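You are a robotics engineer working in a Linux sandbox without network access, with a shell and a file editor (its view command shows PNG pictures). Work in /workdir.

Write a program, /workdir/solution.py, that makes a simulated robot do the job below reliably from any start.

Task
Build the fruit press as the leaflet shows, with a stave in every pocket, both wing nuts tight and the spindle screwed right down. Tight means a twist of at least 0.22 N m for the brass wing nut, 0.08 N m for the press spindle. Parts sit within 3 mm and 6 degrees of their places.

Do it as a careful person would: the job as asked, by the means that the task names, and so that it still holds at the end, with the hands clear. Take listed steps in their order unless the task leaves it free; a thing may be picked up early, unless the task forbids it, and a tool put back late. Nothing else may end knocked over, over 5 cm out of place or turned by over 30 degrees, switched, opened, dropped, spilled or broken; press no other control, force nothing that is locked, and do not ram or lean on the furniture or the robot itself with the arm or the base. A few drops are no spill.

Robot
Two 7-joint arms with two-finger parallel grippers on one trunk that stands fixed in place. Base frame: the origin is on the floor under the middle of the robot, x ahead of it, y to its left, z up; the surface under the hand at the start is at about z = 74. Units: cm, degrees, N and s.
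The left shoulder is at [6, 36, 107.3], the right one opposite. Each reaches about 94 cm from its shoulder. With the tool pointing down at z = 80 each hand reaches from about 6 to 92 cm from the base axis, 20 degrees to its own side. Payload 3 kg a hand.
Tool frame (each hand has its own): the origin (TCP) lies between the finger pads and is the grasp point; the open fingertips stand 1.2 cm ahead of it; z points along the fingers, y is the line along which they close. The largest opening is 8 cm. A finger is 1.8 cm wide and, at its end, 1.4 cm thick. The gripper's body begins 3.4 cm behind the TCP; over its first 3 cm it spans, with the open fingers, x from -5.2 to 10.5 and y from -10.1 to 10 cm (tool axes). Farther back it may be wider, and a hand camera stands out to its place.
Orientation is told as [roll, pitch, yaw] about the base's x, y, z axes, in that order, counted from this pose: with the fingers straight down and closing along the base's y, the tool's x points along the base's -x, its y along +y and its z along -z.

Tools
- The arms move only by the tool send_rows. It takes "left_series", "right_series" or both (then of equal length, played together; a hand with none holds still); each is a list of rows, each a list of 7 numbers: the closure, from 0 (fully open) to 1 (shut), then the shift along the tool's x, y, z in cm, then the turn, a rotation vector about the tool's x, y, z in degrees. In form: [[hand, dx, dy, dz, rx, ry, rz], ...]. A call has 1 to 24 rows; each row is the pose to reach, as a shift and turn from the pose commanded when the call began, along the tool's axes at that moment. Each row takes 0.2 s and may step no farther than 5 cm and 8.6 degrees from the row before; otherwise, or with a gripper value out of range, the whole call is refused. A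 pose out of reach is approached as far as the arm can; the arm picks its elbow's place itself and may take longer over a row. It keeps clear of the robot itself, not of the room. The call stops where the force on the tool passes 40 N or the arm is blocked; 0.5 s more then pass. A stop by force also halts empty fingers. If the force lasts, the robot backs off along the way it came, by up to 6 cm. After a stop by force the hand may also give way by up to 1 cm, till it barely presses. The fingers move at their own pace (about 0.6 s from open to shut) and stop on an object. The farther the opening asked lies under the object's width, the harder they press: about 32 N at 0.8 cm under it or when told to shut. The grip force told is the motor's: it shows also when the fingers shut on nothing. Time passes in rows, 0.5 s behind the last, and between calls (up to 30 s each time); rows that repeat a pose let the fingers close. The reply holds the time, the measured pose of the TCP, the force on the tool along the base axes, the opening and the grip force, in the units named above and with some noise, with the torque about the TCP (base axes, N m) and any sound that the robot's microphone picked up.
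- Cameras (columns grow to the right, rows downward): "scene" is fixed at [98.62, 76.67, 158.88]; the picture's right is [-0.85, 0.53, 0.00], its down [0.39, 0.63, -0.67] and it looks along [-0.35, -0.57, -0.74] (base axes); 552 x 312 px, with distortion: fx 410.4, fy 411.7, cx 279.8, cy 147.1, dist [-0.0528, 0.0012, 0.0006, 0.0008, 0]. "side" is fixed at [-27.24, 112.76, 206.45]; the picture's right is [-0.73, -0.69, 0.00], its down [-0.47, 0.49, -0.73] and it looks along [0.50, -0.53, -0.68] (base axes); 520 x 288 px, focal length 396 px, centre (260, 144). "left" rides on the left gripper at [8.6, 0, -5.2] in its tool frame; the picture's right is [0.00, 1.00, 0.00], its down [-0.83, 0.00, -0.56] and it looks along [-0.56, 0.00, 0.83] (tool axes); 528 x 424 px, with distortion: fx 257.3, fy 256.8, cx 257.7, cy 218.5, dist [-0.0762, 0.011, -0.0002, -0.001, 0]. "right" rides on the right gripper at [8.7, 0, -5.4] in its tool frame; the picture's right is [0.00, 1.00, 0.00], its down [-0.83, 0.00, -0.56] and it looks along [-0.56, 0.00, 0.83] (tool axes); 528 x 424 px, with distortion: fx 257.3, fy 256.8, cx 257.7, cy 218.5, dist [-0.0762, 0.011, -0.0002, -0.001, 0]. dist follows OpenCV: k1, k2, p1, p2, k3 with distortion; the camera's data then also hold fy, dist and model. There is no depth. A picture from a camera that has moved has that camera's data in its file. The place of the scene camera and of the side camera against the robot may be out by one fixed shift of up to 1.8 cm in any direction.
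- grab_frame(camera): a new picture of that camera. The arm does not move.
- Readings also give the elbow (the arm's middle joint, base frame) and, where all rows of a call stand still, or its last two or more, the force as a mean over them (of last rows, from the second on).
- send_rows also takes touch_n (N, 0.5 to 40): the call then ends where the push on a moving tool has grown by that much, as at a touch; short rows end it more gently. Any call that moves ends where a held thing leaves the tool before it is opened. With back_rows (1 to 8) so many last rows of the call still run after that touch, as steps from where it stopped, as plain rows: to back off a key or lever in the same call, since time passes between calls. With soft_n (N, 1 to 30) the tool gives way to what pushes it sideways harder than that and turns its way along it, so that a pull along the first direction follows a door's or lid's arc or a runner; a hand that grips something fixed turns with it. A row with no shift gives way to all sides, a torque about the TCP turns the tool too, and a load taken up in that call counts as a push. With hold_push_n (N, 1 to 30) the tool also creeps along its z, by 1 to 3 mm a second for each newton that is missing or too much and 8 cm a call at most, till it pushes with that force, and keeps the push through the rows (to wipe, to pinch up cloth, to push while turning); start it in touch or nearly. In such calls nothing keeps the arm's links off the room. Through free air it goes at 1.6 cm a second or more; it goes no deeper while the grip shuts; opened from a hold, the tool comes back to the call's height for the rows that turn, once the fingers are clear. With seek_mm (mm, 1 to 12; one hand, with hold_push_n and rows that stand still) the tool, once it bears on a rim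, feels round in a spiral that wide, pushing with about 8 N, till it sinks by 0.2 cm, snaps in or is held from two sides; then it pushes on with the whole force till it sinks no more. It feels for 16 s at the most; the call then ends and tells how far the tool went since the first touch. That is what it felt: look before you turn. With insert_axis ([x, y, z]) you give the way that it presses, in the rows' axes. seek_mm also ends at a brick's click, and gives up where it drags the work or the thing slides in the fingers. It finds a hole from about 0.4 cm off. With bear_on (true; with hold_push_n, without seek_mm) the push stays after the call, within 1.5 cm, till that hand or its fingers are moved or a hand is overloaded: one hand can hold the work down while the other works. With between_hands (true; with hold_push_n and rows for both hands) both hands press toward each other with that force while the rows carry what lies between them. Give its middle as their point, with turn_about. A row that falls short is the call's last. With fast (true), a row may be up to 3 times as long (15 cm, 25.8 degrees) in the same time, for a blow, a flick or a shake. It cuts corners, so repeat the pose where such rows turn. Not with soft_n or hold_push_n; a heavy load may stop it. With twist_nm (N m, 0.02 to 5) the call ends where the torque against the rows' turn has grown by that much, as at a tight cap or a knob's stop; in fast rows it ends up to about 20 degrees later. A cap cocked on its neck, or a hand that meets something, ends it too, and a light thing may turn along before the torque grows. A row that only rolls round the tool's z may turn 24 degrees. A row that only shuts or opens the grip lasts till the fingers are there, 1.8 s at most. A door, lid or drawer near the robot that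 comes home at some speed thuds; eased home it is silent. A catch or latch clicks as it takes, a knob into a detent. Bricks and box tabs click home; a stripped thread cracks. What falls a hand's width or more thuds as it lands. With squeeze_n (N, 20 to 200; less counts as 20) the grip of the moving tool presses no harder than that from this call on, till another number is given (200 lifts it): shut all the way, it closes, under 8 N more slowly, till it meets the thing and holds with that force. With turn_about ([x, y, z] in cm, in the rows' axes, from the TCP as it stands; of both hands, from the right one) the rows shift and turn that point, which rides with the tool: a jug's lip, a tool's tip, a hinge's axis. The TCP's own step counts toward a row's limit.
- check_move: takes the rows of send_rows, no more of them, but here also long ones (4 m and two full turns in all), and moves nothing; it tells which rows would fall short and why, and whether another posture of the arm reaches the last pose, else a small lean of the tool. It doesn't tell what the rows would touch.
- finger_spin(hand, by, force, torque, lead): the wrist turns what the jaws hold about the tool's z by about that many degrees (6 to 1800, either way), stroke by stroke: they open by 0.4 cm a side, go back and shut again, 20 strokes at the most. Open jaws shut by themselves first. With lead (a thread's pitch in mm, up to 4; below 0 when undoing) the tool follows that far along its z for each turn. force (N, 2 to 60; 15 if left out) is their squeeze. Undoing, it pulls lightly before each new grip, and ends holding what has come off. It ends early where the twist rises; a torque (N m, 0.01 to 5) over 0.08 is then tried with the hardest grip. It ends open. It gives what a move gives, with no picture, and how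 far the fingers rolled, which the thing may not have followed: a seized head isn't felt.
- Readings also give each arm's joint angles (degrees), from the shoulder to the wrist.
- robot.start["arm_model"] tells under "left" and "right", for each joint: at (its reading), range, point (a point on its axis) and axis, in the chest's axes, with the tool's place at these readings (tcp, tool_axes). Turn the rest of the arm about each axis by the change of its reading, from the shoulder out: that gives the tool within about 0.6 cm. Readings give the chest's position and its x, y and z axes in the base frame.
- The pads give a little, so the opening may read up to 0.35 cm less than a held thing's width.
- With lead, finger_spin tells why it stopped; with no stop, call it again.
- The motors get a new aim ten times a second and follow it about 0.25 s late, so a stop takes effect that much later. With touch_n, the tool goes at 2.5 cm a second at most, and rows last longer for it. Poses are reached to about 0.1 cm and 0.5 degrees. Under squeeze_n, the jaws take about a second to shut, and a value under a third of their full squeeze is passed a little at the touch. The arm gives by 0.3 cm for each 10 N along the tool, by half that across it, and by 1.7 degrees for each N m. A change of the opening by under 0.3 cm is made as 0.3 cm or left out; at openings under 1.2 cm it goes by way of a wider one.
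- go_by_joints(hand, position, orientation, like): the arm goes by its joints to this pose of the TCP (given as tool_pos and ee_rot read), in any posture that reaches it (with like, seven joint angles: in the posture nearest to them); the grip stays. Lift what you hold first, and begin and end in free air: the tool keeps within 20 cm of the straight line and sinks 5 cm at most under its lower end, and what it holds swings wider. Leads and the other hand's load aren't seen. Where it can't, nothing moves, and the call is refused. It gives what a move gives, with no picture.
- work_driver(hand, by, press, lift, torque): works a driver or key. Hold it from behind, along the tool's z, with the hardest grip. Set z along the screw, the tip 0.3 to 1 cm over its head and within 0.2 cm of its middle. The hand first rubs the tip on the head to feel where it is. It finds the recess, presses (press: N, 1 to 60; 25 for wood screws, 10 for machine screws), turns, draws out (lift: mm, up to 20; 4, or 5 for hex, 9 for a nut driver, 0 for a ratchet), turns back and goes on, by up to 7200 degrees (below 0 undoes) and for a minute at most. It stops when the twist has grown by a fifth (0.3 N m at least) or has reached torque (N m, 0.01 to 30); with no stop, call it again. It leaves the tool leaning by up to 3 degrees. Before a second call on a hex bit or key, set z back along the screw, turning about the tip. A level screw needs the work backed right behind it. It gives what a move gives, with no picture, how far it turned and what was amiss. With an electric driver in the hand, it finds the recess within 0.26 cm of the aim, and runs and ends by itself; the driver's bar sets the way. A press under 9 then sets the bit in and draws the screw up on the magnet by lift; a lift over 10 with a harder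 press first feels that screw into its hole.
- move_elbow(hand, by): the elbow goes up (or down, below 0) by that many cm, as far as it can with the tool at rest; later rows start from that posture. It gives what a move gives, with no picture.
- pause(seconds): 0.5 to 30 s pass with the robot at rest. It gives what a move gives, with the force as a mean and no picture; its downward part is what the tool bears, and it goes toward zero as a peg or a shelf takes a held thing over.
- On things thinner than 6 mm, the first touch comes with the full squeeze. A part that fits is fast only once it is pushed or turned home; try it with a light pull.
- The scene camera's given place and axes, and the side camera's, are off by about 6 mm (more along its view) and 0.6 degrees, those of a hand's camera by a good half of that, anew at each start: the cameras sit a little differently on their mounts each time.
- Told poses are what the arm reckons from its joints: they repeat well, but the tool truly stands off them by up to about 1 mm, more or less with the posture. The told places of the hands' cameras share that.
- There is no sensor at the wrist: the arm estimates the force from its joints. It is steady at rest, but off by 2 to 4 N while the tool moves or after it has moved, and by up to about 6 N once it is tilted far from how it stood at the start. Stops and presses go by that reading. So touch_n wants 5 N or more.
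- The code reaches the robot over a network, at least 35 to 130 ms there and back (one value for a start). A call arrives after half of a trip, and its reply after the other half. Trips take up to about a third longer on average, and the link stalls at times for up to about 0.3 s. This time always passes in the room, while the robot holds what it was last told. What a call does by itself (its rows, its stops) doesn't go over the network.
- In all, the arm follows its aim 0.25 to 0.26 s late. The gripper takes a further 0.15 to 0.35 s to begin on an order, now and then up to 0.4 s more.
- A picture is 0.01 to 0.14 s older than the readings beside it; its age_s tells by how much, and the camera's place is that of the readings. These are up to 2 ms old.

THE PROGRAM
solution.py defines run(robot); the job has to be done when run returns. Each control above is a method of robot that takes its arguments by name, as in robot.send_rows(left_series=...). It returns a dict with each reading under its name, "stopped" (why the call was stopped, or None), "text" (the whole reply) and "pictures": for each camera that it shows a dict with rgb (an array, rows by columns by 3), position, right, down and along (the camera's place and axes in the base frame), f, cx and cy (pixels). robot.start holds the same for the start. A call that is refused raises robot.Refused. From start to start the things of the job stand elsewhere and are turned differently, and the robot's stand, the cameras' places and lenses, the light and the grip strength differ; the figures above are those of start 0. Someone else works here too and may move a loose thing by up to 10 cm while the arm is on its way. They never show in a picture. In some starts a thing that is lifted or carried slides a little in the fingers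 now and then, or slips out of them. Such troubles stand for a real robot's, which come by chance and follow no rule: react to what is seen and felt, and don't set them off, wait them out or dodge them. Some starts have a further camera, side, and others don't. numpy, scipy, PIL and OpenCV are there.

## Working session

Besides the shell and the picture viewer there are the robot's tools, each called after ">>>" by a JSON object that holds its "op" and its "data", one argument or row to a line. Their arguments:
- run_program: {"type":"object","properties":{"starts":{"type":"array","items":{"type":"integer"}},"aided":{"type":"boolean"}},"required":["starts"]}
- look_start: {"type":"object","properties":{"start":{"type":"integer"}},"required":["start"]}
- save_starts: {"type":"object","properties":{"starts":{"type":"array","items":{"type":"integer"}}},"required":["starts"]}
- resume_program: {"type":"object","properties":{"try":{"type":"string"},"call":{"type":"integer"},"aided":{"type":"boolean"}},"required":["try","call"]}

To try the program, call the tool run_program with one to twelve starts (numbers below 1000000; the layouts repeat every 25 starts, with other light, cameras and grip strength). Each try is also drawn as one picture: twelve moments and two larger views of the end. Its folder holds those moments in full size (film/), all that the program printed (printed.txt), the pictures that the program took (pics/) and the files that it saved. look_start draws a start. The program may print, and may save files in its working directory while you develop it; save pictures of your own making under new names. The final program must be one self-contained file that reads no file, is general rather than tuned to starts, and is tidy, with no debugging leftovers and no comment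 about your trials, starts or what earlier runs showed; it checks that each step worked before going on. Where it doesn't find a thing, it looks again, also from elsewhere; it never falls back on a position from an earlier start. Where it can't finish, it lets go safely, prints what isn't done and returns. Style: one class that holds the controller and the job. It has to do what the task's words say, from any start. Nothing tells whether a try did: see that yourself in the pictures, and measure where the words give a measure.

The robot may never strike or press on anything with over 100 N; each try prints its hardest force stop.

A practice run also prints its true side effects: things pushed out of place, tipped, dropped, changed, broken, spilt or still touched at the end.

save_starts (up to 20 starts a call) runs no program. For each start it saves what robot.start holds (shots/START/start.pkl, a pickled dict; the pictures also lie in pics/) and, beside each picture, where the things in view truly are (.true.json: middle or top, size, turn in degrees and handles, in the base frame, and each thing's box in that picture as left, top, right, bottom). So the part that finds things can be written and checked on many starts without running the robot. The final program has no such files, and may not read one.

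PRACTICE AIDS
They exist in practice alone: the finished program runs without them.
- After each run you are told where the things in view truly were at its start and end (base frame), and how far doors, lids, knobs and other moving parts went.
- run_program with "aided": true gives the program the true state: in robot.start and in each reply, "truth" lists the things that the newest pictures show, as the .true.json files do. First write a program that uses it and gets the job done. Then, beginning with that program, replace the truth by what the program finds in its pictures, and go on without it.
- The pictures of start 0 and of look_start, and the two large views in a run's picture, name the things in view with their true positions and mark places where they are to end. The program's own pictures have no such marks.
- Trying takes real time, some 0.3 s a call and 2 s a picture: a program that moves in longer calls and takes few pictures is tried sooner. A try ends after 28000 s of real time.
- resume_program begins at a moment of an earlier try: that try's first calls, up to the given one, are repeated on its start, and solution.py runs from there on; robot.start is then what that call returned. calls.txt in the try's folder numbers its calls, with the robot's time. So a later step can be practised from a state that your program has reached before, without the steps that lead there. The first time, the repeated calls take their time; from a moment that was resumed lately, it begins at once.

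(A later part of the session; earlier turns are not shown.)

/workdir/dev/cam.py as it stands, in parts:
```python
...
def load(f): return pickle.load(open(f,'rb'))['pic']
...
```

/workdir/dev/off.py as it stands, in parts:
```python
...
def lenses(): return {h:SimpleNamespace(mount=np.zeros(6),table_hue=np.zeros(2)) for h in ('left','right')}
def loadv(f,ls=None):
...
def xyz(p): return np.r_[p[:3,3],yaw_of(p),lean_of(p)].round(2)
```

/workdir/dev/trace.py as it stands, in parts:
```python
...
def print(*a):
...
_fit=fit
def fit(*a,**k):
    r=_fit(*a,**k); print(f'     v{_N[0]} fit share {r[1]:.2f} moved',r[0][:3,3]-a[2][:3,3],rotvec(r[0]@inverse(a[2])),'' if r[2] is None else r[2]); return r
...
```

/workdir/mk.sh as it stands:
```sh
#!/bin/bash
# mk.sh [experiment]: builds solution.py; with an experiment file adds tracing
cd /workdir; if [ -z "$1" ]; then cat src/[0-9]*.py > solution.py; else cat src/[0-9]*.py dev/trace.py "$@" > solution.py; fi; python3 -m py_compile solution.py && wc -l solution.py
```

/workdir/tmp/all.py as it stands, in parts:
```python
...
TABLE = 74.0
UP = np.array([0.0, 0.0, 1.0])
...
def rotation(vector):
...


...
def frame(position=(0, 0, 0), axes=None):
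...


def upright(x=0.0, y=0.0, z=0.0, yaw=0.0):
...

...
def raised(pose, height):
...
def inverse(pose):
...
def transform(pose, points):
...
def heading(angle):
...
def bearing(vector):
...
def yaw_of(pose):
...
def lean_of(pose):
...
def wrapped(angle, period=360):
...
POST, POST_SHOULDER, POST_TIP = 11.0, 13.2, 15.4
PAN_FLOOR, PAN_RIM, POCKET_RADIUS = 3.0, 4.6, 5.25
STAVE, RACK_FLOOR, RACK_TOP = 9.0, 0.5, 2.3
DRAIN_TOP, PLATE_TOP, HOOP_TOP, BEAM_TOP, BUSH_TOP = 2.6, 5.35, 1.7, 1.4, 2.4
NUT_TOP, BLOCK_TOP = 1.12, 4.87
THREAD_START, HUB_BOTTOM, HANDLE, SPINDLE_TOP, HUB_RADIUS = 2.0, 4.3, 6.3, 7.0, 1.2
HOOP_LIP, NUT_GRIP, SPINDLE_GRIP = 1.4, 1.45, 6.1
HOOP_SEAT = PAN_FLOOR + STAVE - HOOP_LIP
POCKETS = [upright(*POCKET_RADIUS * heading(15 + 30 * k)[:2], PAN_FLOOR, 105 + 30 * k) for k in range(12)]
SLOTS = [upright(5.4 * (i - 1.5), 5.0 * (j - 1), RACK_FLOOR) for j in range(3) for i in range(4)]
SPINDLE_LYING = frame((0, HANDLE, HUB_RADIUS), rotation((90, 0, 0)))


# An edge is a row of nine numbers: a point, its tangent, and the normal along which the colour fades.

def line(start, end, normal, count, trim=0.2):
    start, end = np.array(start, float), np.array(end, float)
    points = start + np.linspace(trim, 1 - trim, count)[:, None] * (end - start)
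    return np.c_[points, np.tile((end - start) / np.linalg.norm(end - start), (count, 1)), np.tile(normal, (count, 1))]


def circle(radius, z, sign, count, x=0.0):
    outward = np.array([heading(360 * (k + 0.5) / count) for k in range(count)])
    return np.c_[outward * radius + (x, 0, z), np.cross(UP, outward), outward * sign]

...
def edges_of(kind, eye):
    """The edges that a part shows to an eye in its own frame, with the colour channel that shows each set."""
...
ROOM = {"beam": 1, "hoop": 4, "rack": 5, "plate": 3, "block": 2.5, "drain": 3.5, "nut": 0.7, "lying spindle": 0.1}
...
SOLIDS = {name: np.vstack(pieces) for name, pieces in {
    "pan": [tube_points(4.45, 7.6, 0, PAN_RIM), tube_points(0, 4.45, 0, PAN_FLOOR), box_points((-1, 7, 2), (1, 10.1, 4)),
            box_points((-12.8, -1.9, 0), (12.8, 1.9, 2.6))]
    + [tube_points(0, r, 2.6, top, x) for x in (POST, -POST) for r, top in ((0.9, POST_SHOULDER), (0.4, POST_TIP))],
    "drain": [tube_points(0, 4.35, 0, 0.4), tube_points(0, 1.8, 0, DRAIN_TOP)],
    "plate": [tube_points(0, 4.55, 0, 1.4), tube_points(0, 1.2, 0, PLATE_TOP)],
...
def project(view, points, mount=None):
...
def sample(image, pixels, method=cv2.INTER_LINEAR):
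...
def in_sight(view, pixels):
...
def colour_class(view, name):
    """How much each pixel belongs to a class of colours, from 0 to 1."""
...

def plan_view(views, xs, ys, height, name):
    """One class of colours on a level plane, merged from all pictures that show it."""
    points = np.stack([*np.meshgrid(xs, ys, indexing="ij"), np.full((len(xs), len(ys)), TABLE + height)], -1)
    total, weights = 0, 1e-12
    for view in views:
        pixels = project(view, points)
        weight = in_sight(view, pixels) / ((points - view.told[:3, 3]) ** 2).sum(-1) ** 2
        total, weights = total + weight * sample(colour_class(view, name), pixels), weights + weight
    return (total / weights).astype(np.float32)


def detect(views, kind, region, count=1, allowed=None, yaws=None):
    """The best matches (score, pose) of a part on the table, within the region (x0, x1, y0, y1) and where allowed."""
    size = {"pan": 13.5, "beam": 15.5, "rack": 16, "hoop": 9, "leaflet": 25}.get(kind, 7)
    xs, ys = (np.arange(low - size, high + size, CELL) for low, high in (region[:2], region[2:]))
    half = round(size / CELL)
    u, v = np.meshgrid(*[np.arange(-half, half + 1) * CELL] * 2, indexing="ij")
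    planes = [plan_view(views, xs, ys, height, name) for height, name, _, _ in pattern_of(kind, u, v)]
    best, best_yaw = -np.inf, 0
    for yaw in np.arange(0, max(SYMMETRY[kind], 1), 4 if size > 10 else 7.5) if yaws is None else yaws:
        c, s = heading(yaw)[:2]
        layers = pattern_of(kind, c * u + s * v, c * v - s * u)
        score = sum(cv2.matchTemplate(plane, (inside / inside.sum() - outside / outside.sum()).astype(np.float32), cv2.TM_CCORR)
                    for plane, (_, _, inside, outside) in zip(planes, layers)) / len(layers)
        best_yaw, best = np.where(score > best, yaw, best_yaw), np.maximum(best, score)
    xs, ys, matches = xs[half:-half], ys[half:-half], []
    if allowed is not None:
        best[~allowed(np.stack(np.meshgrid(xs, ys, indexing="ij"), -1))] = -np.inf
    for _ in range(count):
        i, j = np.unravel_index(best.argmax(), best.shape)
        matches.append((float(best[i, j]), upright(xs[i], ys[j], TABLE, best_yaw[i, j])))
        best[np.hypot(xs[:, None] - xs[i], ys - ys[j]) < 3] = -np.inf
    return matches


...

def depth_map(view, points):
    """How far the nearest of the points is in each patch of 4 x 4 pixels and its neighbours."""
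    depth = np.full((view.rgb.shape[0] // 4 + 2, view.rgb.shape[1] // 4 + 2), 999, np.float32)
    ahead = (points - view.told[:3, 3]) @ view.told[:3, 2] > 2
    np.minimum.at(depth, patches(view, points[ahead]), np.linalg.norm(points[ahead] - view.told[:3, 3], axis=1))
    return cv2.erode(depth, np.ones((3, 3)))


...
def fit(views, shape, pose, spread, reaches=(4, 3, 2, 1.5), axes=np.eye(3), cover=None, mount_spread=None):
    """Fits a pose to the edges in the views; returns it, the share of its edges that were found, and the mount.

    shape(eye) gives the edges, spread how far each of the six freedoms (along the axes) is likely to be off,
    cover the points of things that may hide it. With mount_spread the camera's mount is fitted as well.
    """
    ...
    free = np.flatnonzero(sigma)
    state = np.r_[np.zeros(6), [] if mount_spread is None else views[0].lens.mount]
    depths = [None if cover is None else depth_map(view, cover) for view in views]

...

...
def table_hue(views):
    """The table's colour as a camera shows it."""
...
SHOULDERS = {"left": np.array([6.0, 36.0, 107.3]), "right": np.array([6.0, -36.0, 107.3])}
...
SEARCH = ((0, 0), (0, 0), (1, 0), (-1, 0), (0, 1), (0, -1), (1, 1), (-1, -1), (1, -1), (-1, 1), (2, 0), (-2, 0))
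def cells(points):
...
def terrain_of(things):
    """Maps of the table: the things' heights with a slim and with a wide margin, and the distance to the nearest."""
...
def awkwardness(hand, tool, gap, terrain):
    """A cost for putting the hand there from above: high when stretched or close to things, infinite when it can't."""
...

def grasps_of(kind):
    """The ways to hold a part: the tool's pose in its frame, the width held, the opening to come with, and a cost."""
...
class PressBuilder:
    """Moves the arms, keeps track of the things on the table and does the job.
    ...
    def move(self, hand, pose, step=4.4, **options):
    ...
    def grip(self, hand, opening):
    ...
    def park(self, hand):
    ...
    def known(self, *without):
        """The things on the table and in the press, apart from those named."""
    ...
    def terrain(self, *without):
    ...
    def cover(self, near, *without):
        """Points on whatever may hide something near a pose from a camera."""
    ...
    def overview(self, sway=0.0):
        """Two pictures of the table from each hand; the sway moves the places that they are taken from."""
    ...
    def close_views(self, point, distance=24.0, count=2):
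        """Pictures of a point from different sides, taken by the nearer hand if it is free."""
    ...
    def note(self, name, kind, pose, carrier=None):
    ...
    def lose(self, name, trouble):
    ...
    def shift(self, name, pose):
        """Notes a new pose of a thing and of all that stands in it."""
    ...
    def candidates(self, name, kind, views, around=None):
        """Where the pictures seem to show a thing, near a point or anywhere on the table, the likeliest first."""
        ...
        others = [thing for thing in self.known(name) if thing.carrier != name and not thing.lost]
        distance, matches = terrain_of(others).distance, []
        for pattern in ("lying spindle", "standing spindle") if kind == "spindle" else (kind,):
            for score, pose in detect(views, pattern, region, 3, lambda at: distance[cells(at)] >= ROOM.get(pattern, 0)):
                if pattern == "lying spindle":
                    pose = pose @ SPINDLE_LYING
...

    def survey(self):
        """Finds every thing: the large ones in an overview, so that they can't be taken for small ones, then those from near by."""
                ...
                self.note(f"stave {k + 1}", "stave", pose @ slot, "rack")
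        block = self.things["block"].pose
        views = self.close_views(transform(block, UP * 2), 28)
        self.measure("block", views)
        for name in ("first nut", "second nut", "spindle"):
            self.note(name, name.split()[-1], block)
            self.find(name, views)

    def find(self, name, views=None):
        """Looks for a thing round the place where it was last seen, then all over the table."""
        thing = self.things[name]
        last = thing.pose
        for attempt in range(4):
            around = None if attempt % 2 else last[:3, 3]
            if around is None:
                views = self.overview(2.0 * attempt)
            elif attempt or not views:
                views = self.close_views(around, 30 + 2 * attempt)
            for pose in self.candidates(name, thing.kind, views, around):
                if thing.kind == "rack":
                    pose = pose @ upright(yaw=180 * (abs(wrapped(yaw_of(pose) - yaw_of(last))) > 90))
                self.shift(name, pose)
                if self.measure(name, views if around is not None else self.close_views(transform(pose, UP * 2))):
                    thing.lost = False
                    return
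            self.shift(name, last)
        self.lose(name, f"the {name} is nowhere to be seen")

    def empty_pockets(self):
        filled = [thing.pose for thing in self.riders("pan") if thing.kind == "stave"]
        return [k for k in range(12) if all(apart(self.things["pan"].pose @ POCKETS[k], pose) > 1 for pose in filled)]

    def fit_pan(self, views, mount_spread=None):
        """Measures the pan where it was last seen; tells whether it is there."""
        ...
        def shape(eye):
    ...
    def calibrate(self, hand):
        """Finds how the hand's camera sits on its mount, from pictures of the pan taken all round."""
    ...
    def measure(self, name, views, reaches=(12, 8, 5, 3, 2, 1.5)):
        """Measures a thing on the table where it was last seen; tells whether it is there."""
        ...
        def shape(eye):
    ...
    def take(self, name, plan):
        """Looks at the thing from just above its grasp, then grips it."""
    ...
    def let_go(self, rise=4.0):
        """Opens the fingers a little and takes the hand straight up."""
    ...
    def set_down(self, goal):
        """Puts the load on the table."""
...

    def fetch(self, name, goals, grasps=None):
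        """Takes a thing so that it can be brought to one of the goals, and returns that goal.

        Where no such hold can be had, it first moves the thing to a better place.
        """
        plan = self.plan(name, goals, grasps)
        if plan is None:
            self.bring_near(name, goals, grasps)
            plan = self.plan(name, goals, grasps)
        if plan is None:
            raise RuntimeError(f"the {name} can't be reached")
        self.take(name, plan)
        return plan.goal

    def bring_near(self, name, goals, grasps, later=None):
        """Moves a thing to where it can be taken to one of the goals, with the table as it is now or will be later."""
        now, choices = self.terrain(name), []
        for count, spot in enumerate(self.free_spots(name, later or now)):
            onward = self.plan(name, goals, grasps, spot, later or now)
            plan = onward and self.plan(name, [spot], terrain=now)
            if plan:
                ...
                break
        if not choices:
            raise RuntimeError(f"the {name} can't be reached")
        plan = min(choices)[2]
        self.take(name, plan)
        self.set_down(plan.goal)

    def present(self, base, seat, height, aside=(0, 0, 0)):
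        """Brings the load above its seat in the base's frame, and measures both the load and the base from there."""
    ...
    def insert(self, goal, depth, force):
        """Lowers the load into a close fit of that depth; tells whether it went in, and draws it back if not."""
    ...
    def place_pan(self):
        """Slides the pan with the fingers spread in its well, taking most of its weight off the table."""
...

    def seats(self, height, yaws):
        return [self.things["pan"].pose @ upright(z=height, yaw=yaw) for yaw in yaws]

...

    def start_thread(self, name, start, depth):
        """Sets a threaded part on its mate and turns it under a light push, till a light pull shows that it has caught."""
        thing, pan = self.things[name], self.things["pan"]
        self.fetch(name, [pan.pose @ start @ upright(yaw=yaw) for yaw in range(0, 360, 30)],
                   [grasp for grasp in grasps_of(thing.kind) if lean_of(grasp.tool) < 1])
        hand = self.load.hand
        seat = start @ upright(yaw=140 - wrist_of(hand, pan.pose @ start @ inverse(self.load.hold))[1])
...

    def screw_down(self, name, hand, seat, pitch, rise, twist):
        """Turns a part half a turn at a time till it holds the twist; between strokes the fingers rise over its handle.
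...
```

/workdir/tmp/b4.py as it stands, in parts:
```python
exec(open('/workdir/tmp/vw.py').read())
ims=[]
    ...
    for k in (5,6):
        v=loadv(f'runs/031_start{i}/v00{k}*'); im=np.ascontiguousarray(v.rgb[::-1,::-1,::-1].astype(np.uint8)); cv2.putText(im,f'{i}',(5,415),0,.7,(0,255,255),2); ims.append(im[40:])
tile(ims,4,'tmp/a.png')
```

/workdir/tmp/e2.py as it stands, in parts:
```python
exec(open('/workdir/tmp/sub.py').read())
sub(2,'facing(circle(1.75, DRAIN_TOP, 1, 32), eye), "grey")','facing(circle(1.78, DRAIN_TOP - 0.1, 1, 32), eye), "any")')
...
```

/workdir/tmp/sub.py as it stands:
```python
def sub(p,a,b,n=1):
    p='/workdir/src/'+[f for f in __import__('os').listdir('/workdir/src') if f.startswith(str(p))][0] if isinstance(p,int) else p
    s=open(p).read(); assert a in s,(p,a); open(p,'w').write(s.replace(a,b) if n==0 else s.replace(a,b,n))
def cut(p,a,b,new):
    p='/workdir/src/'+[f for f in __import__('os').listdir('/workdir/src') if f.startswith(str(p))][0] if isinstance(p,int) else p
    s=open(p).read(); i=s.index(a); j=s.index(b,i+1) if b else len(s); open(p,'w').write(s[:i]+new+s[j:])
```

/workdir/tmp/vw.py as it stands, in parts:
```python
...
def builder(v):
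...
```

View /workdir/tmp/a.png

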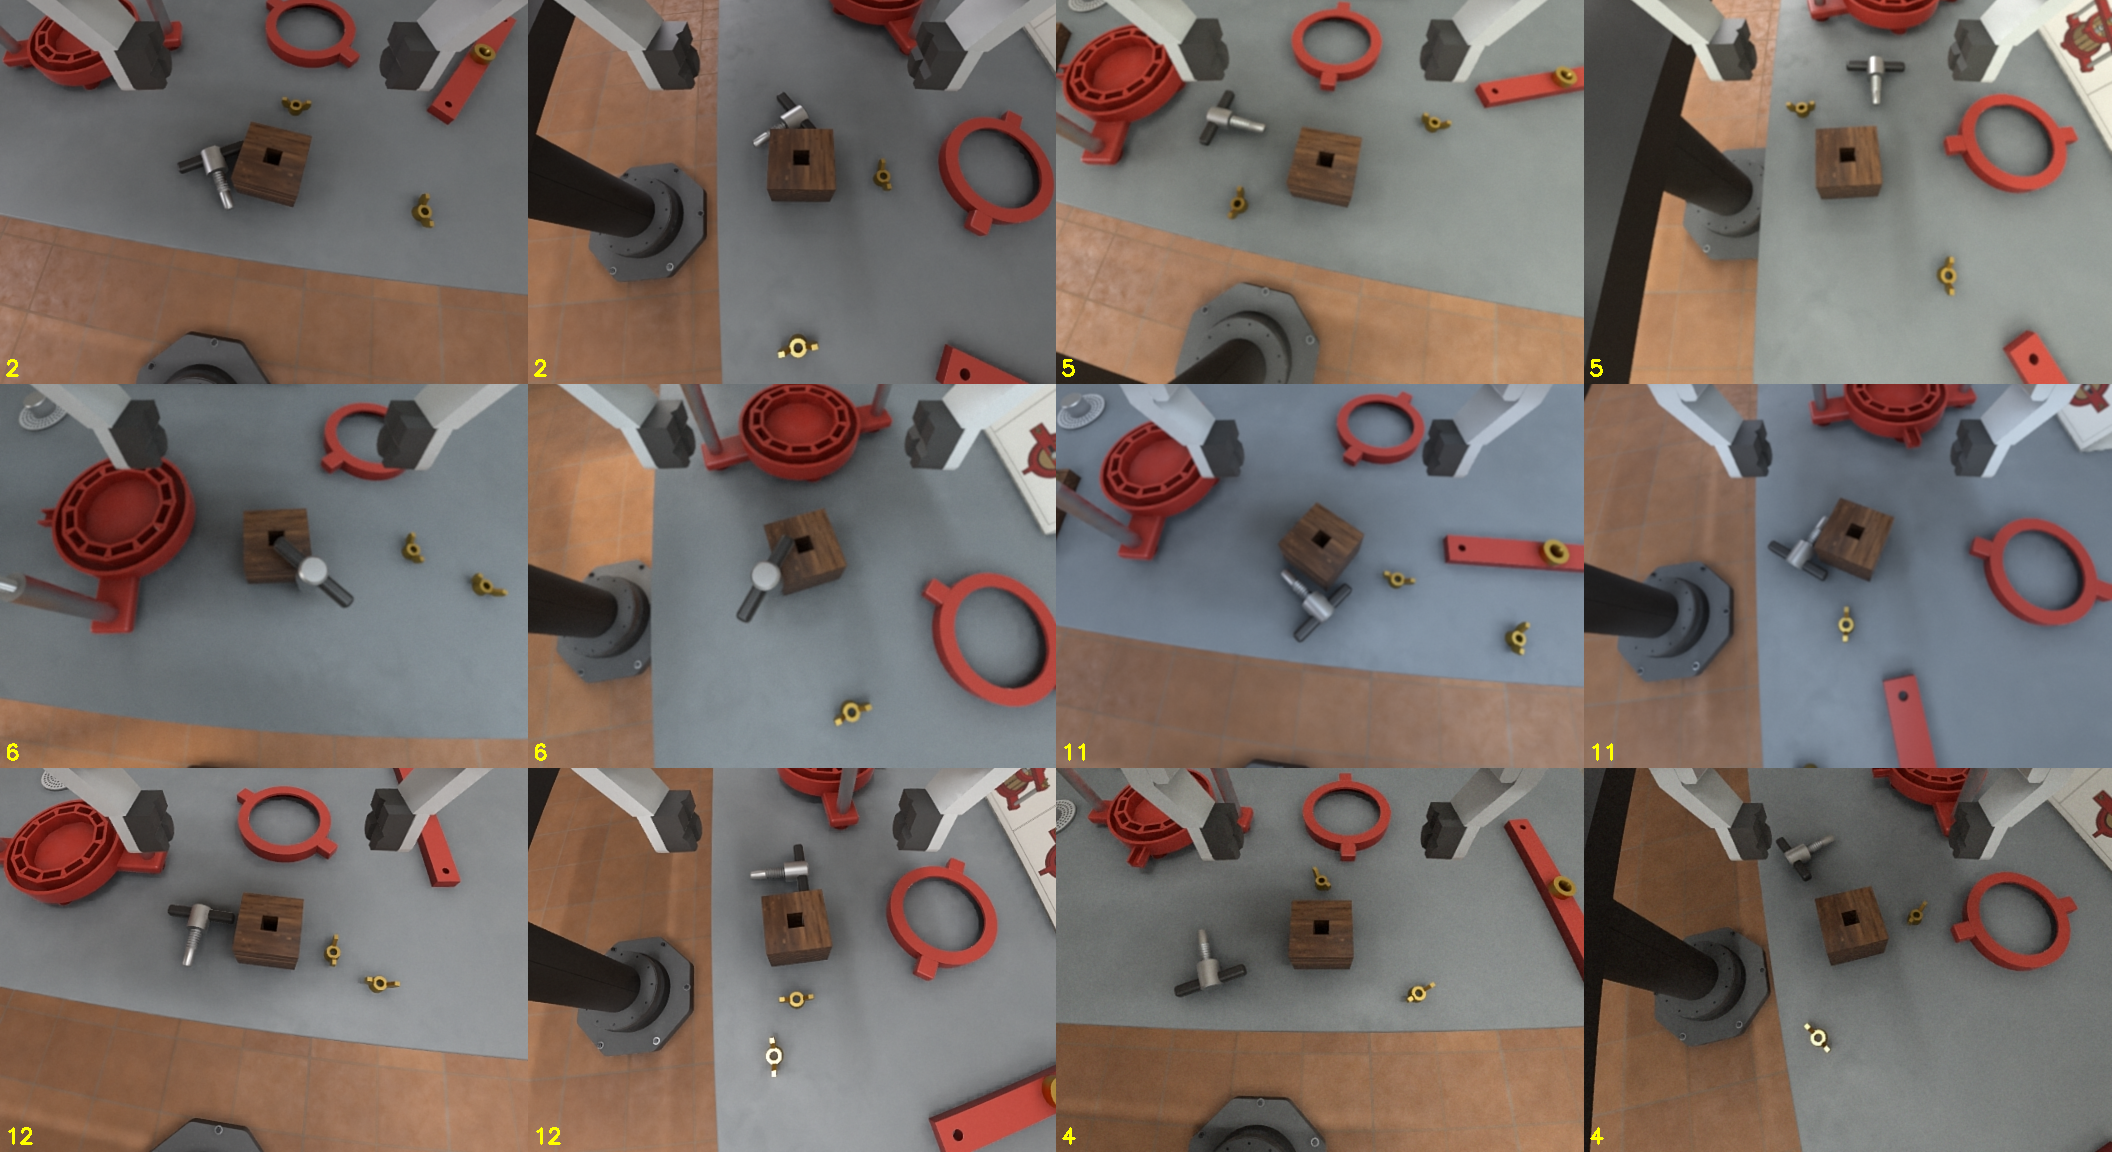

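```bash
cd /workdir && cat > tmp/e3.py <<'EOF'
exec(open('/workdir/tmp/sub.py').read())
cut(6,'''        block = self.things["block"].pose
        views = self.close_views(transform(block''','    def empty_pockets(','''        block = self.things["block"].pose
        views += self.close_views(transform(block, UP * 2), 28)
        for name in ("first nut", "second nut", "spindle"):
            self.note(name, name.split()[-1], block)
            self.find(name, views)

    def inspect(self, name, count=1):
        """Measures a thing from near by; tells whether it is where it was last seen."""
        thing = self.things[name]
        middle = transform(thing.pose, (SOLIDS[thing.kind].min(0) + SOLIDS[thing.kind].max(0)) / 2)
        views = self.close_views(middle, 18 + SOLIDS[thing.kind][:, 0].max() / 2, count)
        return bool(views) and self.measure(name, views)

    def find(self, name, views=None):
        """Looks for a thing round the place where it was last seen, then all over the table."""
        thing = self.things[name]
        last = thing.pose
        for attempt in range(4):
            around = None if attempt % 2 or views else last[:3, 3]
            views = views or (self.overview(2.0 * attempt) if around is None else self.close_views(around, 30 + 2 * attempt))
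            for pose in self.candidates(name, thing.kind, views, around):
                if thing.kind == "rack":
                    pose = pose @ upright(yaw=180 * (abs(wrapped(yaw_of(pose) - yaw_of(last))) > 90))
                self.shift(name, pose)
                if self.inspect(name):
                    thing.lost = False
                    return
            self.shift(name, last)
            views = None
        self.lose(name, f"the {name} is nowhere to be seen")

''')
EOF
python3 tmp/e3.py
cat > tmp/b5.py <<'EOF'
exec(open('/workdir/tmp/vw.py').read())
for i in range(1,13):
    vs=[loadv(f'runs/031_start{i}/v00{k}*') for k in range(1,7)]; b=builder(vs[-1])
    ls={}
    for v in vs[::-1]:
        if v.lens.table_hue is not None: ls.setdefault(v.hand,v.lens.table_hue)
    ls['left']=table_hue(vs[2:4])
    for v in vs: v.lens.table_hue=ls[v.hand]
    out=f'{i:2d} '
    for name in ("first nut","second nut"):
        D=b.terrain().distance
        m=detect(vs,'nut',(b.front-1,103,-72,68),3,lambda at:D[cells(at)]>=.7)
        b.note(name,'nut',m[0][1]); out+=' | '+' '.join('%.2f'%s for s,_ in m)+' '+str(xyz(m[0][1])[:2])
        for v in vs[4:]:
            out+=' %.2f'%fit([v],lambda e:edges_of('nut',e),m[0][1],(1,1,0,0,0,8),(12,8,5,3,2,1.5),cover=b.cover(m[0][1],name))[1]
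    print(out)
EOF
python3 tmp/b5.py
```

```text
 1  | 0.73 0.50 0.33 [ 65.   -14.75] 0.83 0.92 | 0.50 0.33 0.32 [ 57.5 -15.5] 0.74 0.87
 2  | 0.82 0.77 0.21 [ 66.5 -16. ] 1.00 1.00 | 0.77 0.24 0.21 [ 55.25 -31.  ] 1.00 0.88
 3  | 0.78 0.75 0.23 [ 57.25 -33.5 ] 0.83 0.80 | 0.75 0.23 0.15 [ 50.   -40.75] 0.85 0.88
 4  | 0.73 0.38 0.19 [ 61.   -22.25] 0.85 0.77 | 0.38 0.20 0.19 [ 47.25 -32.25] 0.87 0.90
 5  | 0.83 0.78 0.74 [37.75 -8.5 ] 0.90 0.87 | 0.78 0.74 0.63 [ 52.25 -28.5 ] 0.88 0.85
 6  | 0.83 0.78 0.19 [ 67.5  -38.25] 1.00 0.00 | 0.78 0.22 0.19 [ 71.5 -31. ] 0.98 0.77
 7  | 0.84 0.79 0.31 [ 68.5 -21.5] 0.94 0.75 | 0.79 0.31 0.28 [ 67.  -15.5] 0.79 0.87
 8  | 0.73 0.70 0.15 [ 65.5 -27. ] 0.90 0.92 | 0.70 0.17 0.15 [ 61.5  -21.25] 0.82 1.00
 9  | 0.61 0.44 0.17 [ 60.5 -33. ] 1.00 0.80 | 0.44 0.24 0.17 [ 51.75 -34.75] 0.83 0.98
10  | 0.72 0.64 0.34 [ 71.75 -20.25] 0.77 0.85 | 0.64 0.34 0.22 [ 58.25 -26.  ] 0.87 0.98
11  | 0.67 0.62 0.46 [ 68.25 -18.5 ] 0.58 0.87 | 0.62 0.46 0.40 [ 63.  -31.5] 0.77 0.00
12  | 0.71 0.59 0.45 [ 62.25 -19.  ] 0.82 0.80 | 0.59 0.45 0.37 [71.75 57.25] 0.00 0.00
```

```bash
cd /workdir && cat > tmp/e4.py <<'EOF'
exec(open('/workdir/tmp/sub.py').read())
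cut(3,'def plan_view(','    size = {','''def plan_view(views, xs, ys, height, name, cover=None):
    """One class of colours on a level plane, merged from all pictures in which the cover does not hide it."""
    points = np.stack([*np.meshgrid(xs, ys, indexing="ij"), np.full((len(xs), len(ys)), TABLE + height)], -1)
    total, weights = 0, 1e-12
    for view in views:
        pixels = project(view, points)
        weight = in_sight(view, pixels) / ((points - view.told[:3, 3]) ** 2).sum(-1) ** 2
        if cover is not None:
            weight *= depth_map(view, cover, 1)[patches(view, points)] > np.linalg.norm(points - view.told[:3, 3], axis=-1)
        total, weights = total + weight * sample(colour_class(view, name), pixels), weights + weight
    return (total / weights).astype(np.float32)


def detect(views, kind, region, count=1, allowed=None, yaws=None, cover=None):
    """The best matches (score, pose) of a part on the table, within the region (x0, x1, y0, y1) and where allowed."""
''')
sub(3,'planes = [plan_view(views, xs, ys, height, name) for','planes = [plan_view(views, xs, ys, height, name, cover) for')
cut(3,'def depth_map(','def fit(','''def depth_map(view, points, width=3):
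    """How far the nearest of the points is in each patch of 4 x 4 pixels, or in a square of so many patches."""
    depth = np.full((view.rgb.shape[0] // 4 + 2, view.rgb.shape[1] // 4 + 2), 999, np.float32)
    ahead = (points - view.told[:3, 3]) @ view.told[:3, 2] > 2
    np.minimum.at(depth, patches(view, points[ahead]), np.linalg.norm(points[ahead] - view.told[:3, 3], axis=1))
    return cv2.erode(depth, np.ones((width, width)))


def patches(view, points):
    u, v = np.moveaxis(project(view, points) // 4, -1, 0).astype(int) + 1
    return v.clip(0, view.rgb.shape[0] // 4 + 1), u.clip(0, view.rgb.shape[1] // 4 + 1)


''')
sub(3,'depth_map(view, cover, 1)','depth_map(view, cover)')
cut(3,'def depth_map(','    depth = np.full','''def depth_map(view, points):
    """How far the nearest of the points is in each patch of 4 x 4 pixels and its neighbours."""
''')
sub(3,'np.ones((width, width))','np.ones((3, 3))')
sub(6,'''        distance, matches = terrain_of(others).distance, []
''','''        distance, matches = terrain_of(others).distance, []
        staves = [transform(thing.pose, SOLIDS["stave"]) for thing in others if thing.kind == "stave"]
        cover = np.vstack(staves) if staves else None
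''')
sub(6,'>= ROOM.get(pattern, 0)):','>= ROOM.get(pattern, 0), cover=cover):')
EOF
python3 tmp/e4.py
cat > tmp/b5.py <<'EOF'
exec(open('/workdir/tmp/vw.py').read())
_d=detect
def detect(*a,**k):
    m=_d(*a,**k); print('   ',a[1],' '.join('%.2f'%s for s,_ in m),xyz(m[0][1])[:2],end=''); return m
for i in range(1,13):
    vs=[loadv(f'runs/031_start{i}/v00{k}*') for k in range(1,7)]; b=builder(vs[-1])
    ls={'right':vs[-1].lens.table_hue,'left':table_hue(vs[2:4])}
    for v in vs: v.lens.table_hue=ls[v.hand]
    for t in b.things.values(): t.lost=False
    print('\n',i,end='')
    for name in ("first nut","second nut","spindle"):
        b.note(name,name.split()[-1],b.candidates(name,name.split()[-1],vs)[0])
EOF
time python3 tmp/b5.py
```

```text
 1    nut 0.73 0.50 0.33 [ 65.   -14.75]    nut 0.50 0.33 0.13 [ 57.5 -15.5]    lying spindle 0.69 0.40 0.40 [62.75  0.5 ]    standing spindle 0.35 0.32 0.31 [61.   -1.75]
 2    nut 0.82 0.77 0.08 [ 66.5 -16. ]    nut 0.77 0.24 0.14 [ 55.25 -31.  ]    lying spindle 0.68 0.50 0.50 [58.25 -7.  ]    standing spindle 0.40 0.38 0.37 [85.75 49.75]
 3    nut 0.78 0.75 0.14 [ 57.25 -33.5 ]    nut 0.75 0.14 0.14 [ 50.   -40.75]    lying spindle 0.58 0.45 0.43 [ 48.5 -33. ]    standing spindle 0.43 0.38 0.38 [ 56. -72.]
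 4    nut 0.73 0.38 0.15 [ 61.   -22.25]    nut 0.38 0.20 0.15 [ 47.25 -32.25]    lying spindle 0.70 0.50 0.44 [ 48.5 -10.5]    standing spindle 0.39 0.38 0.36 [98.75 16.  ]
 5    nut 0.83 0.78 0.14 [37.75 -8.5 ]    nut 0.78 0.25 0.14 [ 52.25 -28.5 ]    lying spindle 0.64 0.42 0.36 [47.5 -2. ]    standing spindle 0.48 0.37 0.30 [93.75 17.25]
 6    nut 0.83 0.78 0.09 [ 67.5  -38.25]    nut 0.78 0.22 0.18 [ 71.5 -31. ]    lying spindle 0.46 0.40 0.37 [100.5   21.75]    standing spindle 0.67 0.36 0.35 [ 66.25 -18.5 ]
 7    nut 0.84 0.79 0.31 [ 68.5 -21.5]    nut 0.79 0.31 0.26 [ 67.  -15.5]    lying spindle 0.62 0.47 0.46 [53.5 -9. ]    standing spindle 0.40 0.37 0.35 [92. 44.]
 8    nut 0.73 0.70 0.15 [ 65.5 -27. ]    nut 0.70 0.17 0.15 [ 61.5  -21.25]    lying spindle 0.78 0.47 0.43 [62.25 -1.75]    standing spindle 0.37 0.34 0.33 [60.25 -4.25]
 9    nut 0.61 0.44 0.17 [ 60.5 -33. ]    nut 0.44 0.24 0.17 [ 51.75 -34.75]    lying spindle 0.56 0.42 0.40 [ 50.25 -22.25]    standing spindle 0.44 0.37 0.36 [79.25 39.  ]
 10    nut 0.72 0.64 0.22 [ 71.75 -20.25]    nut 0.64 0.22 0.20 [ 58.25 -26.  ]    lying spindle 0.45 0.40 0.38 [ 56.5  -21.75]    standing spindle 0.37 0.32 0.30 [87.25 49.5 ]
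 11    nut 0.67 0.62 0.06 [ 68.25 -18.5 ]    nut 0.62 0.13 0.13 [ 63.  -31.5]    lying spindle 0.65 0.36 0.35 [ 64.   -10.75]    standing spindle 0.37 0.32 0.30 [90.25 60.  ]
 12    nut 0.71 0.45 0.26 [ 62.25 -19.  ]    nut 0.45 0.26 0.16 [ 59.5  -24.25]    lying spindle 0.64 0.40 0.37 [65.  -3.5]    standing spindle 0.37 0.32 0.31 [62.25 -5.75]
real	0m25.729s
user	0m25.161s
sys	0m0.691s
```

```bash
cd /workdir && cat > tmp/e5.py <<'EOF'
exec(open('/workdir/tmp/sub.py').read())
sub(2,'''SPINDLE_LYING = frame((0, HANDLE, HUB_RADIUS), rotation((90, 0, 0)))
''','''SPINDLE_LYING = frame((0, HANDLE, HUB_RADIUS), rotation((90, 0, 0)))

# Where each part is set down in the pan's frame, in the leaflet's order; threaded parts are screwed on from there.
SEATS = {name: [pose @ upright(yaw=yaw) for yaw in range(0, 360, period)] for name, (pose, period) in {
    "drain": (upright(z=PAN_FLOOR), 15),
    **{f"stave {k + 1}": (POCKETS[(k + 6) % 12], 180) for k in range(12)},
    "hoop": (upright(z=PAN_FLOOR + STAVE - HOOP_LIP, yaw=90), 180),
    "plate": (upright(z=PAN_FLOOR + DRAIN_TOP), 15),
    "beam": (upright(z=POST_SHOULDER), 180),
    "first nut": (upright(POST, 0, POST_TIP - 0.05), 30),
    "second nut": (upright(-POST, 0, POST_TIP - 0.05), 30),
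    "spindle": (upright(z=POST_SHOULDER + BUSH_TOP - THREAD_START), 30),
}.items()}
''')
sub(2,'HOOP_SEAT = PAN_FLOOR + STAVE - HOOP_LIP\n','')
sub(4,'''def grasps_of(kind):''','''def upright_grasps(kind):
    """A threaded part is held along its axis, so that the wrist can turn it."""
    return [grasp for grasp in grasps_of(kind) if kind not in ("nut", "spindle") or lean_of(grasp.tool) < 1]


def grasps_of(kind):''')
cut(7,'    def fetch(','    def bring_near(','''    def fetch(self, name, goals, grasps=None):
        """Takes a thing so that it can be brought to one of the goals, and returns that goal.

        Where no such hold can be had, it first moves the thing to a better place.
        """
        if self.load and self.load.name == name:
            terrain, release = self.terrain(), inverse(self.load.hold)
            costs = [awkwardness(self.load.hand, goal @ release, self.load.gap + 0.8, terrain) for goal in goals]
            if min(costs) < math.inf:
                return goals[np.argmin(costs)]
        self.put_back()
        plan = self.plan(name, goals, grasps)
        if plan is None and self.bring_near(name, goals, grasps):
            plan = self.plan(name, goals, grasps)
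        if plan is None:
            raise RuntimeError(f"the {name} can't be reached")
        self.take(name, plan)
        return plan.goal

''')
sub(7,'''        """Moves a thing to where it can be taken to one of the goals, with the table as it is now or will be later."""''',
'''        """Moves a thing to where it can be taken to a goal, with the table as it is or will be later; tells whether it could."""''')
sub(7,'''        if not choices:
            raise RuntimeError(f"the {name} can't be reached")
        plan = min(choices)[2]
        self.take(name, plan)
        self.set_down(plan.goal)
''','''        if choices:
            plan = min(choices)[2]
            self.take(name, plan)
            self.set_down(plan.goal)
        return bool(choices)
''')
sub(7,'''        now, choices = self.terrain(name), []
''','''        now, choices = self.terrain(name), []
        if not self.plan(name, [self.things[name].pose], terrain=now):
            return False
''')
sub(7,'''    def fetch(''','''    def put_back(self):
        if self.load:
            self.set_down(self.things[self.load.name].pose)

    def fetch(''')
cut(8,'    def seats(','    def start_thread(','''    def prepare_pan(self):
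        """Slides the pan into reach, calibrates the cameras on it and measures the crowded things anew."""
        self.place_pan()
        for hand in SHOULDERS:
            self.calibrate(hand)
        for name in ("block", "first nut", "second nut", "spindle"):
            if not self.inspect(name, 2):
                self.find(name)

    def seats(self, name):
        return [self.things["pan"].pose @ seat for seat in SEATS[name]]

    def terrain_at(self, name):
        """The table as it will be at a part's turn, with the parts before it in the press and the spindle in its block."""
        before = list(SEATS)[:list(SEATS).index(name)]
        things = self.known(name, *before) + [SimpleNamespace(kind=self.things[part].kind, pose=self.seats(part)[0]) for part in before]
        if name != "spindle" and lean_of(self.things["spindle"].pose) > 45:
            things += [SimpleNamespace(kind="spindle", pose=pose) for pose in self.block_seats(HUB_BOTTOM)[:12:2]]
        return terrain_of(things)

    def block_seats(self, depth):
        return [self.things["block"].pose @ upright(z=BLOCK_TOP - depth, yaw=yaw) for yaw in range(0, 360, 15)]

    def lay_out(self):
        """While there is still room, moves each part that the growing press would box in, and stands the spindle up."""
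        self.put_back()
        for name in ("first nut", "second nut", "spindle", "first nut", "second nut", "spindle", "beam", "plate", "hoop"):
            thing, later = self.things[name], self.terrain_at(name)
            if self.plan(name, self.seats(name), upright_grasps(thing.kind), terrain=later):
                continue
            if name != "spindle":
                self.bring_near(name, self.seats(name), upright_grasps(thing.kind), later)
            elif self.plan(name, [thing.pose]):
                self.stand_spindle(later)

    def stand_spindle(self, later):
        """Stands the spindle in its block so that it can later be taken by its top; its handle slides down the open fingers."""
        block, depth = self.things["block"], 2.0
        goals = [goal for goal, rest in zip(self.block_seats(depth), self.block_seats(HUB_BOTTOM))
                 if self.plan("spindle", self.seats("spindle"), upright_grasps("spindle"), rest, later)]
        seat = inverse(block.pose) @ self.fetch("spindle", goals)
        hand = self.load.hand
        for x, y in SEARCH:
            self.present("block", seat, depth + 3)
            if self.insert(block.pose @ seat @ upright(0.15 * x, 0.15 * y), depth, 6):
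                self.load = None
                self.note("spindle", "spindle", raised(block.pose @ seat, depth - HUB_BOTTOM), "block")
                self.grip(hand, 5.0)
                if lean_of(self.aim[hand]) > 10:
                    self.move(hand, frame(-4.5 * heading(bearing(self.aim[hand][:3, 2]))) @ self.aim[hand], 0.4)
                self.move(hand, raised(self.aim[hand], 6))
                if not self.inspect("spindle", 2):
                    self.lose("spindle", "the spindle does not stand in its block")
                return
        raise RuntimeError("the spindle does not go into its block")

    def fit_part(self, name):
        """Fetches a part, lowers it into its seat and lets go; where it lands on a rim, it tries a little aside."""
        pan, kind = self.things["pan"], self.things[name].kind
        height, depth, force = {"drain": (5, PAN_RIM - PAN_FLOOR, 8), "stave": (14, PAN_RIM - PAN_FLOOR, 8), "hoop": (7, HOOP_LIP, 8),
                                "plate": (12, 7.0, 8), "beam": (6, POST_TIP - POST_SHOULDER, 12)}[kind]
        seat = inverse(pan.pose) @ self.fetch(name, self.seats(name))
        aside = (0, -8, 0) if kind == "beam" else 3 / POCKET_RADIUS * seat[:3, 3] * (1, 1, 0)
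        for x, y in SEARCH:
            self.present("pan", seat, height, aside)
            if self.insert(pan.pose @ seat @ upright(0.12 * x, 0.12 * y), depth, force):
                self.let_go()
                return self.note(name, kind, pan.pose @ seat, "pan")
        raise RuntimeError(f"the {name} does not go in")

    def fasten(self, name):
        if name == "spindle":
            if not self.load and lean_of(self.things[name].pose) > 45:
                self.stand_spindle(self.terrain(name))
            self.screw_down(name, self.start_thread(name, THREAD_START), POST_SHOULDER + BUSH_TOP - HUB_BOTTOM, 0.3, 2.8, 0.2)
        else:
            self.screw_down(name, self.start_thread(name, 0.8), POST_SHOULDER + BEAM_TOP, 0.125, 0, 0.42)

''')
sub(8,'def start_thread(self, name, start, depth):','def start_thread(self, name, depth):')
sub(8,'''        thing, pan = self.things[name], self.things["pan"]
        self.fetch(name, [pan.pose @ start @ upright(yaw=yaw) for yaw in range(0, 360, 30)],
                   [grasp for grasp in grasps_of(thing.kind) if lean_of(grasp.tool) < 1])
''','''        thing, pan, start = self.things[name], self.things["pan"], SEATS[name][0]
        self.fetch(name, self.seats(name), upright_grasps(thing.kind))
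''')
open('/workdir/src/9_main.py','w').write('''
    def attempt(self, step, *arguments):
        """Does a step; after a mishap it finds again what was lost and starts the step anew. Tells whether it worked."""
        for tries in range(6):
            try:
                for thing in list(self.things.values()):
                    if thing.lost:
                        self.find(thing.name)
                if tries % 3 == 2:
                    self.put_back()
                step(*arguments)
                return True
            except (RuntimeError, self.robot.Refused) as trouble:
                print(f"Trouble: {trouble}.")
        return False

    def withdraw(self):
        self.put_back()
        for hand in SHOULDERS:
            self.park(hand)

    def build(self):
        ready = all(self.attempt(step) for step in (self.survey, self.prepare_pan, self.lay_out))
        undone = list(SEATS)
        while ready and undone and self.attempt(self.fasten if self.things[undone[0]].kind in ("nut", "spindle") else self.fit_part, undone[0]):
            print(f"The {undone.pop(0)} is in place.")
        self.attempt(self.withdraw)
        print(f"Not done: {', '.join(undone)}." if undone else "The press is built.")


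def run(robot):
    PressBuilder(robot).build()
''')
EOF
python3 tmp/e5.py && ./mk.sh
cat > tmp/mkstates.py <<'EOF'
# rough survey states for every layout from saved pictures
exec(open('dev/off.py').read())
for i in range(1,25):
    if i<=12:
        vs=[loadv(f'runs/031_start{i}/v00{k}*') for k in range(1,7)]
    else: vs=[loadv(f) for f in sorted(glob.glob(f'runs/00[67]_start{i}/v*.pkl'))] if 0 else [loadv(f,lenses()) for f in sorted(glob.glob(f'runs/00[67]_start{i}/v*.pkl'))]
    hs={h:table_hue([v for v in vs[:4] if v.hand==h]) for h in SHOULDERS}
    for v in vs: v.lens.table_hue=hs[v.hand]
    b=PressBuilder.__new__(PressBuilder); b.load=None; b.overview=lambda:vs[:4]; b.close_views=lambda *a:vs[4:]; b.inspect=lambda *a:True
    b.survey()
    if i<=12: b.measure('block',vs[4:5]); b.measure('spindle',vs[4:5])
    pickle.dump((b.front,b.things),open(f'tmp/st{i}.pkl','wb'))
    print(i,b.front,[xyz(b.things[n].pose)[[0,1,3,4]].round(0).tolist() for n in ('block','first nut','second nut','spindle')],flush=True)
EOF
python3 tmp/mkstates.py | tail -12
```

```text
1376 solution.py
13 47.75 [[58.0, -20.0, 0.0, 0.0], [55.0, -38.0, 38.0, 0.0], [63.0, -30.0, 52.0, 0.0], [54.0, -20.0, 0.0, 90.0]]
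14 53.0 [[63.0, -16.0, 0.0, 0.0], [70.0, -24.0, 15.0, 0.0], [67.0, -29.0, -188.0, 0.0], [64.0, -8.0, -202.0, 90.0]]
15 48.25 [[62.0, -18.0, 45.0, 0.0], [54.0, -38.0, 75.0, 0.0], [69.0, -28.0, 82.0, 0.0], [59.0, -21.0, -142.0, 90.0]]
16 48.0 [[58.0, -27.0, 0.0, 0.0], [57.0, -40.0, -232.0, 0.0], [67.0, -37.0, -255.0, 0.0], [52.0, -27.0, -255.0, 0.0]]
17 47.5 [[58.0, -12.0, 0.0, 0.0], [62.0, -30.0, -255.0, 0.0], [53.0, -19.0, 8.0, 0.0], [50.0, -3.0, -248.0, 90.0]]
18 52.5 [[63.0, -27.0, 0.0, 0.0], [69.0, -44.0, 75.0, 0.0], [70.0, -34.0, 68.0, 0.0], [52.0, -30.0, -255.0, 90.0]]
19 48.0 [[67.0, -16.0, 45.0, 0.0], [75.0, -30.0, 75.0, 0.0], [54.0, -27.0, -218.0, 0.0], [67.0, -10.0, -68.0, 90.0]]
20 53.25 [[64.0, -17.0, 0.0, 0.0], [58.0, -34.0, -195.0, 0.0], [70.0, -24.0, -188.0, 0.0], [57.0, -21.0, 38.0, 90.0]]
21 53.0 [[62.0, -27.0, 0.0, 0.0], [70.0, -49.0, 8.0, 0.0], [69.0, -38.0, 38.0, 0.0], [54.0, 30.0, -188.0, 90.0]]
22 47.5 [[58.0, -12.0, 0.0, 0.0], [63.0, -24.0, 75.0, 0.0], [53.0, -25.0, 52.0, 0.0], [63.0, -3.0, -98.0, 90.0]]
23 43.25 [[54.0, -22.0, 0.0, 0.0], [49.0, -41.0, -188.0, 0.0], [59.0, -32.0, -232.0, 0.0], [53.0, -9.0, -75.0, 90.0]]
24 52.5 [[62.0, -17.0, 0.0, 0.0], [72.0, -24.0, -255.0, 0.0], [57.0, -37.0, 52.0, 0.0], [62.0, -10.0, -75.0, 90.0]]
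```

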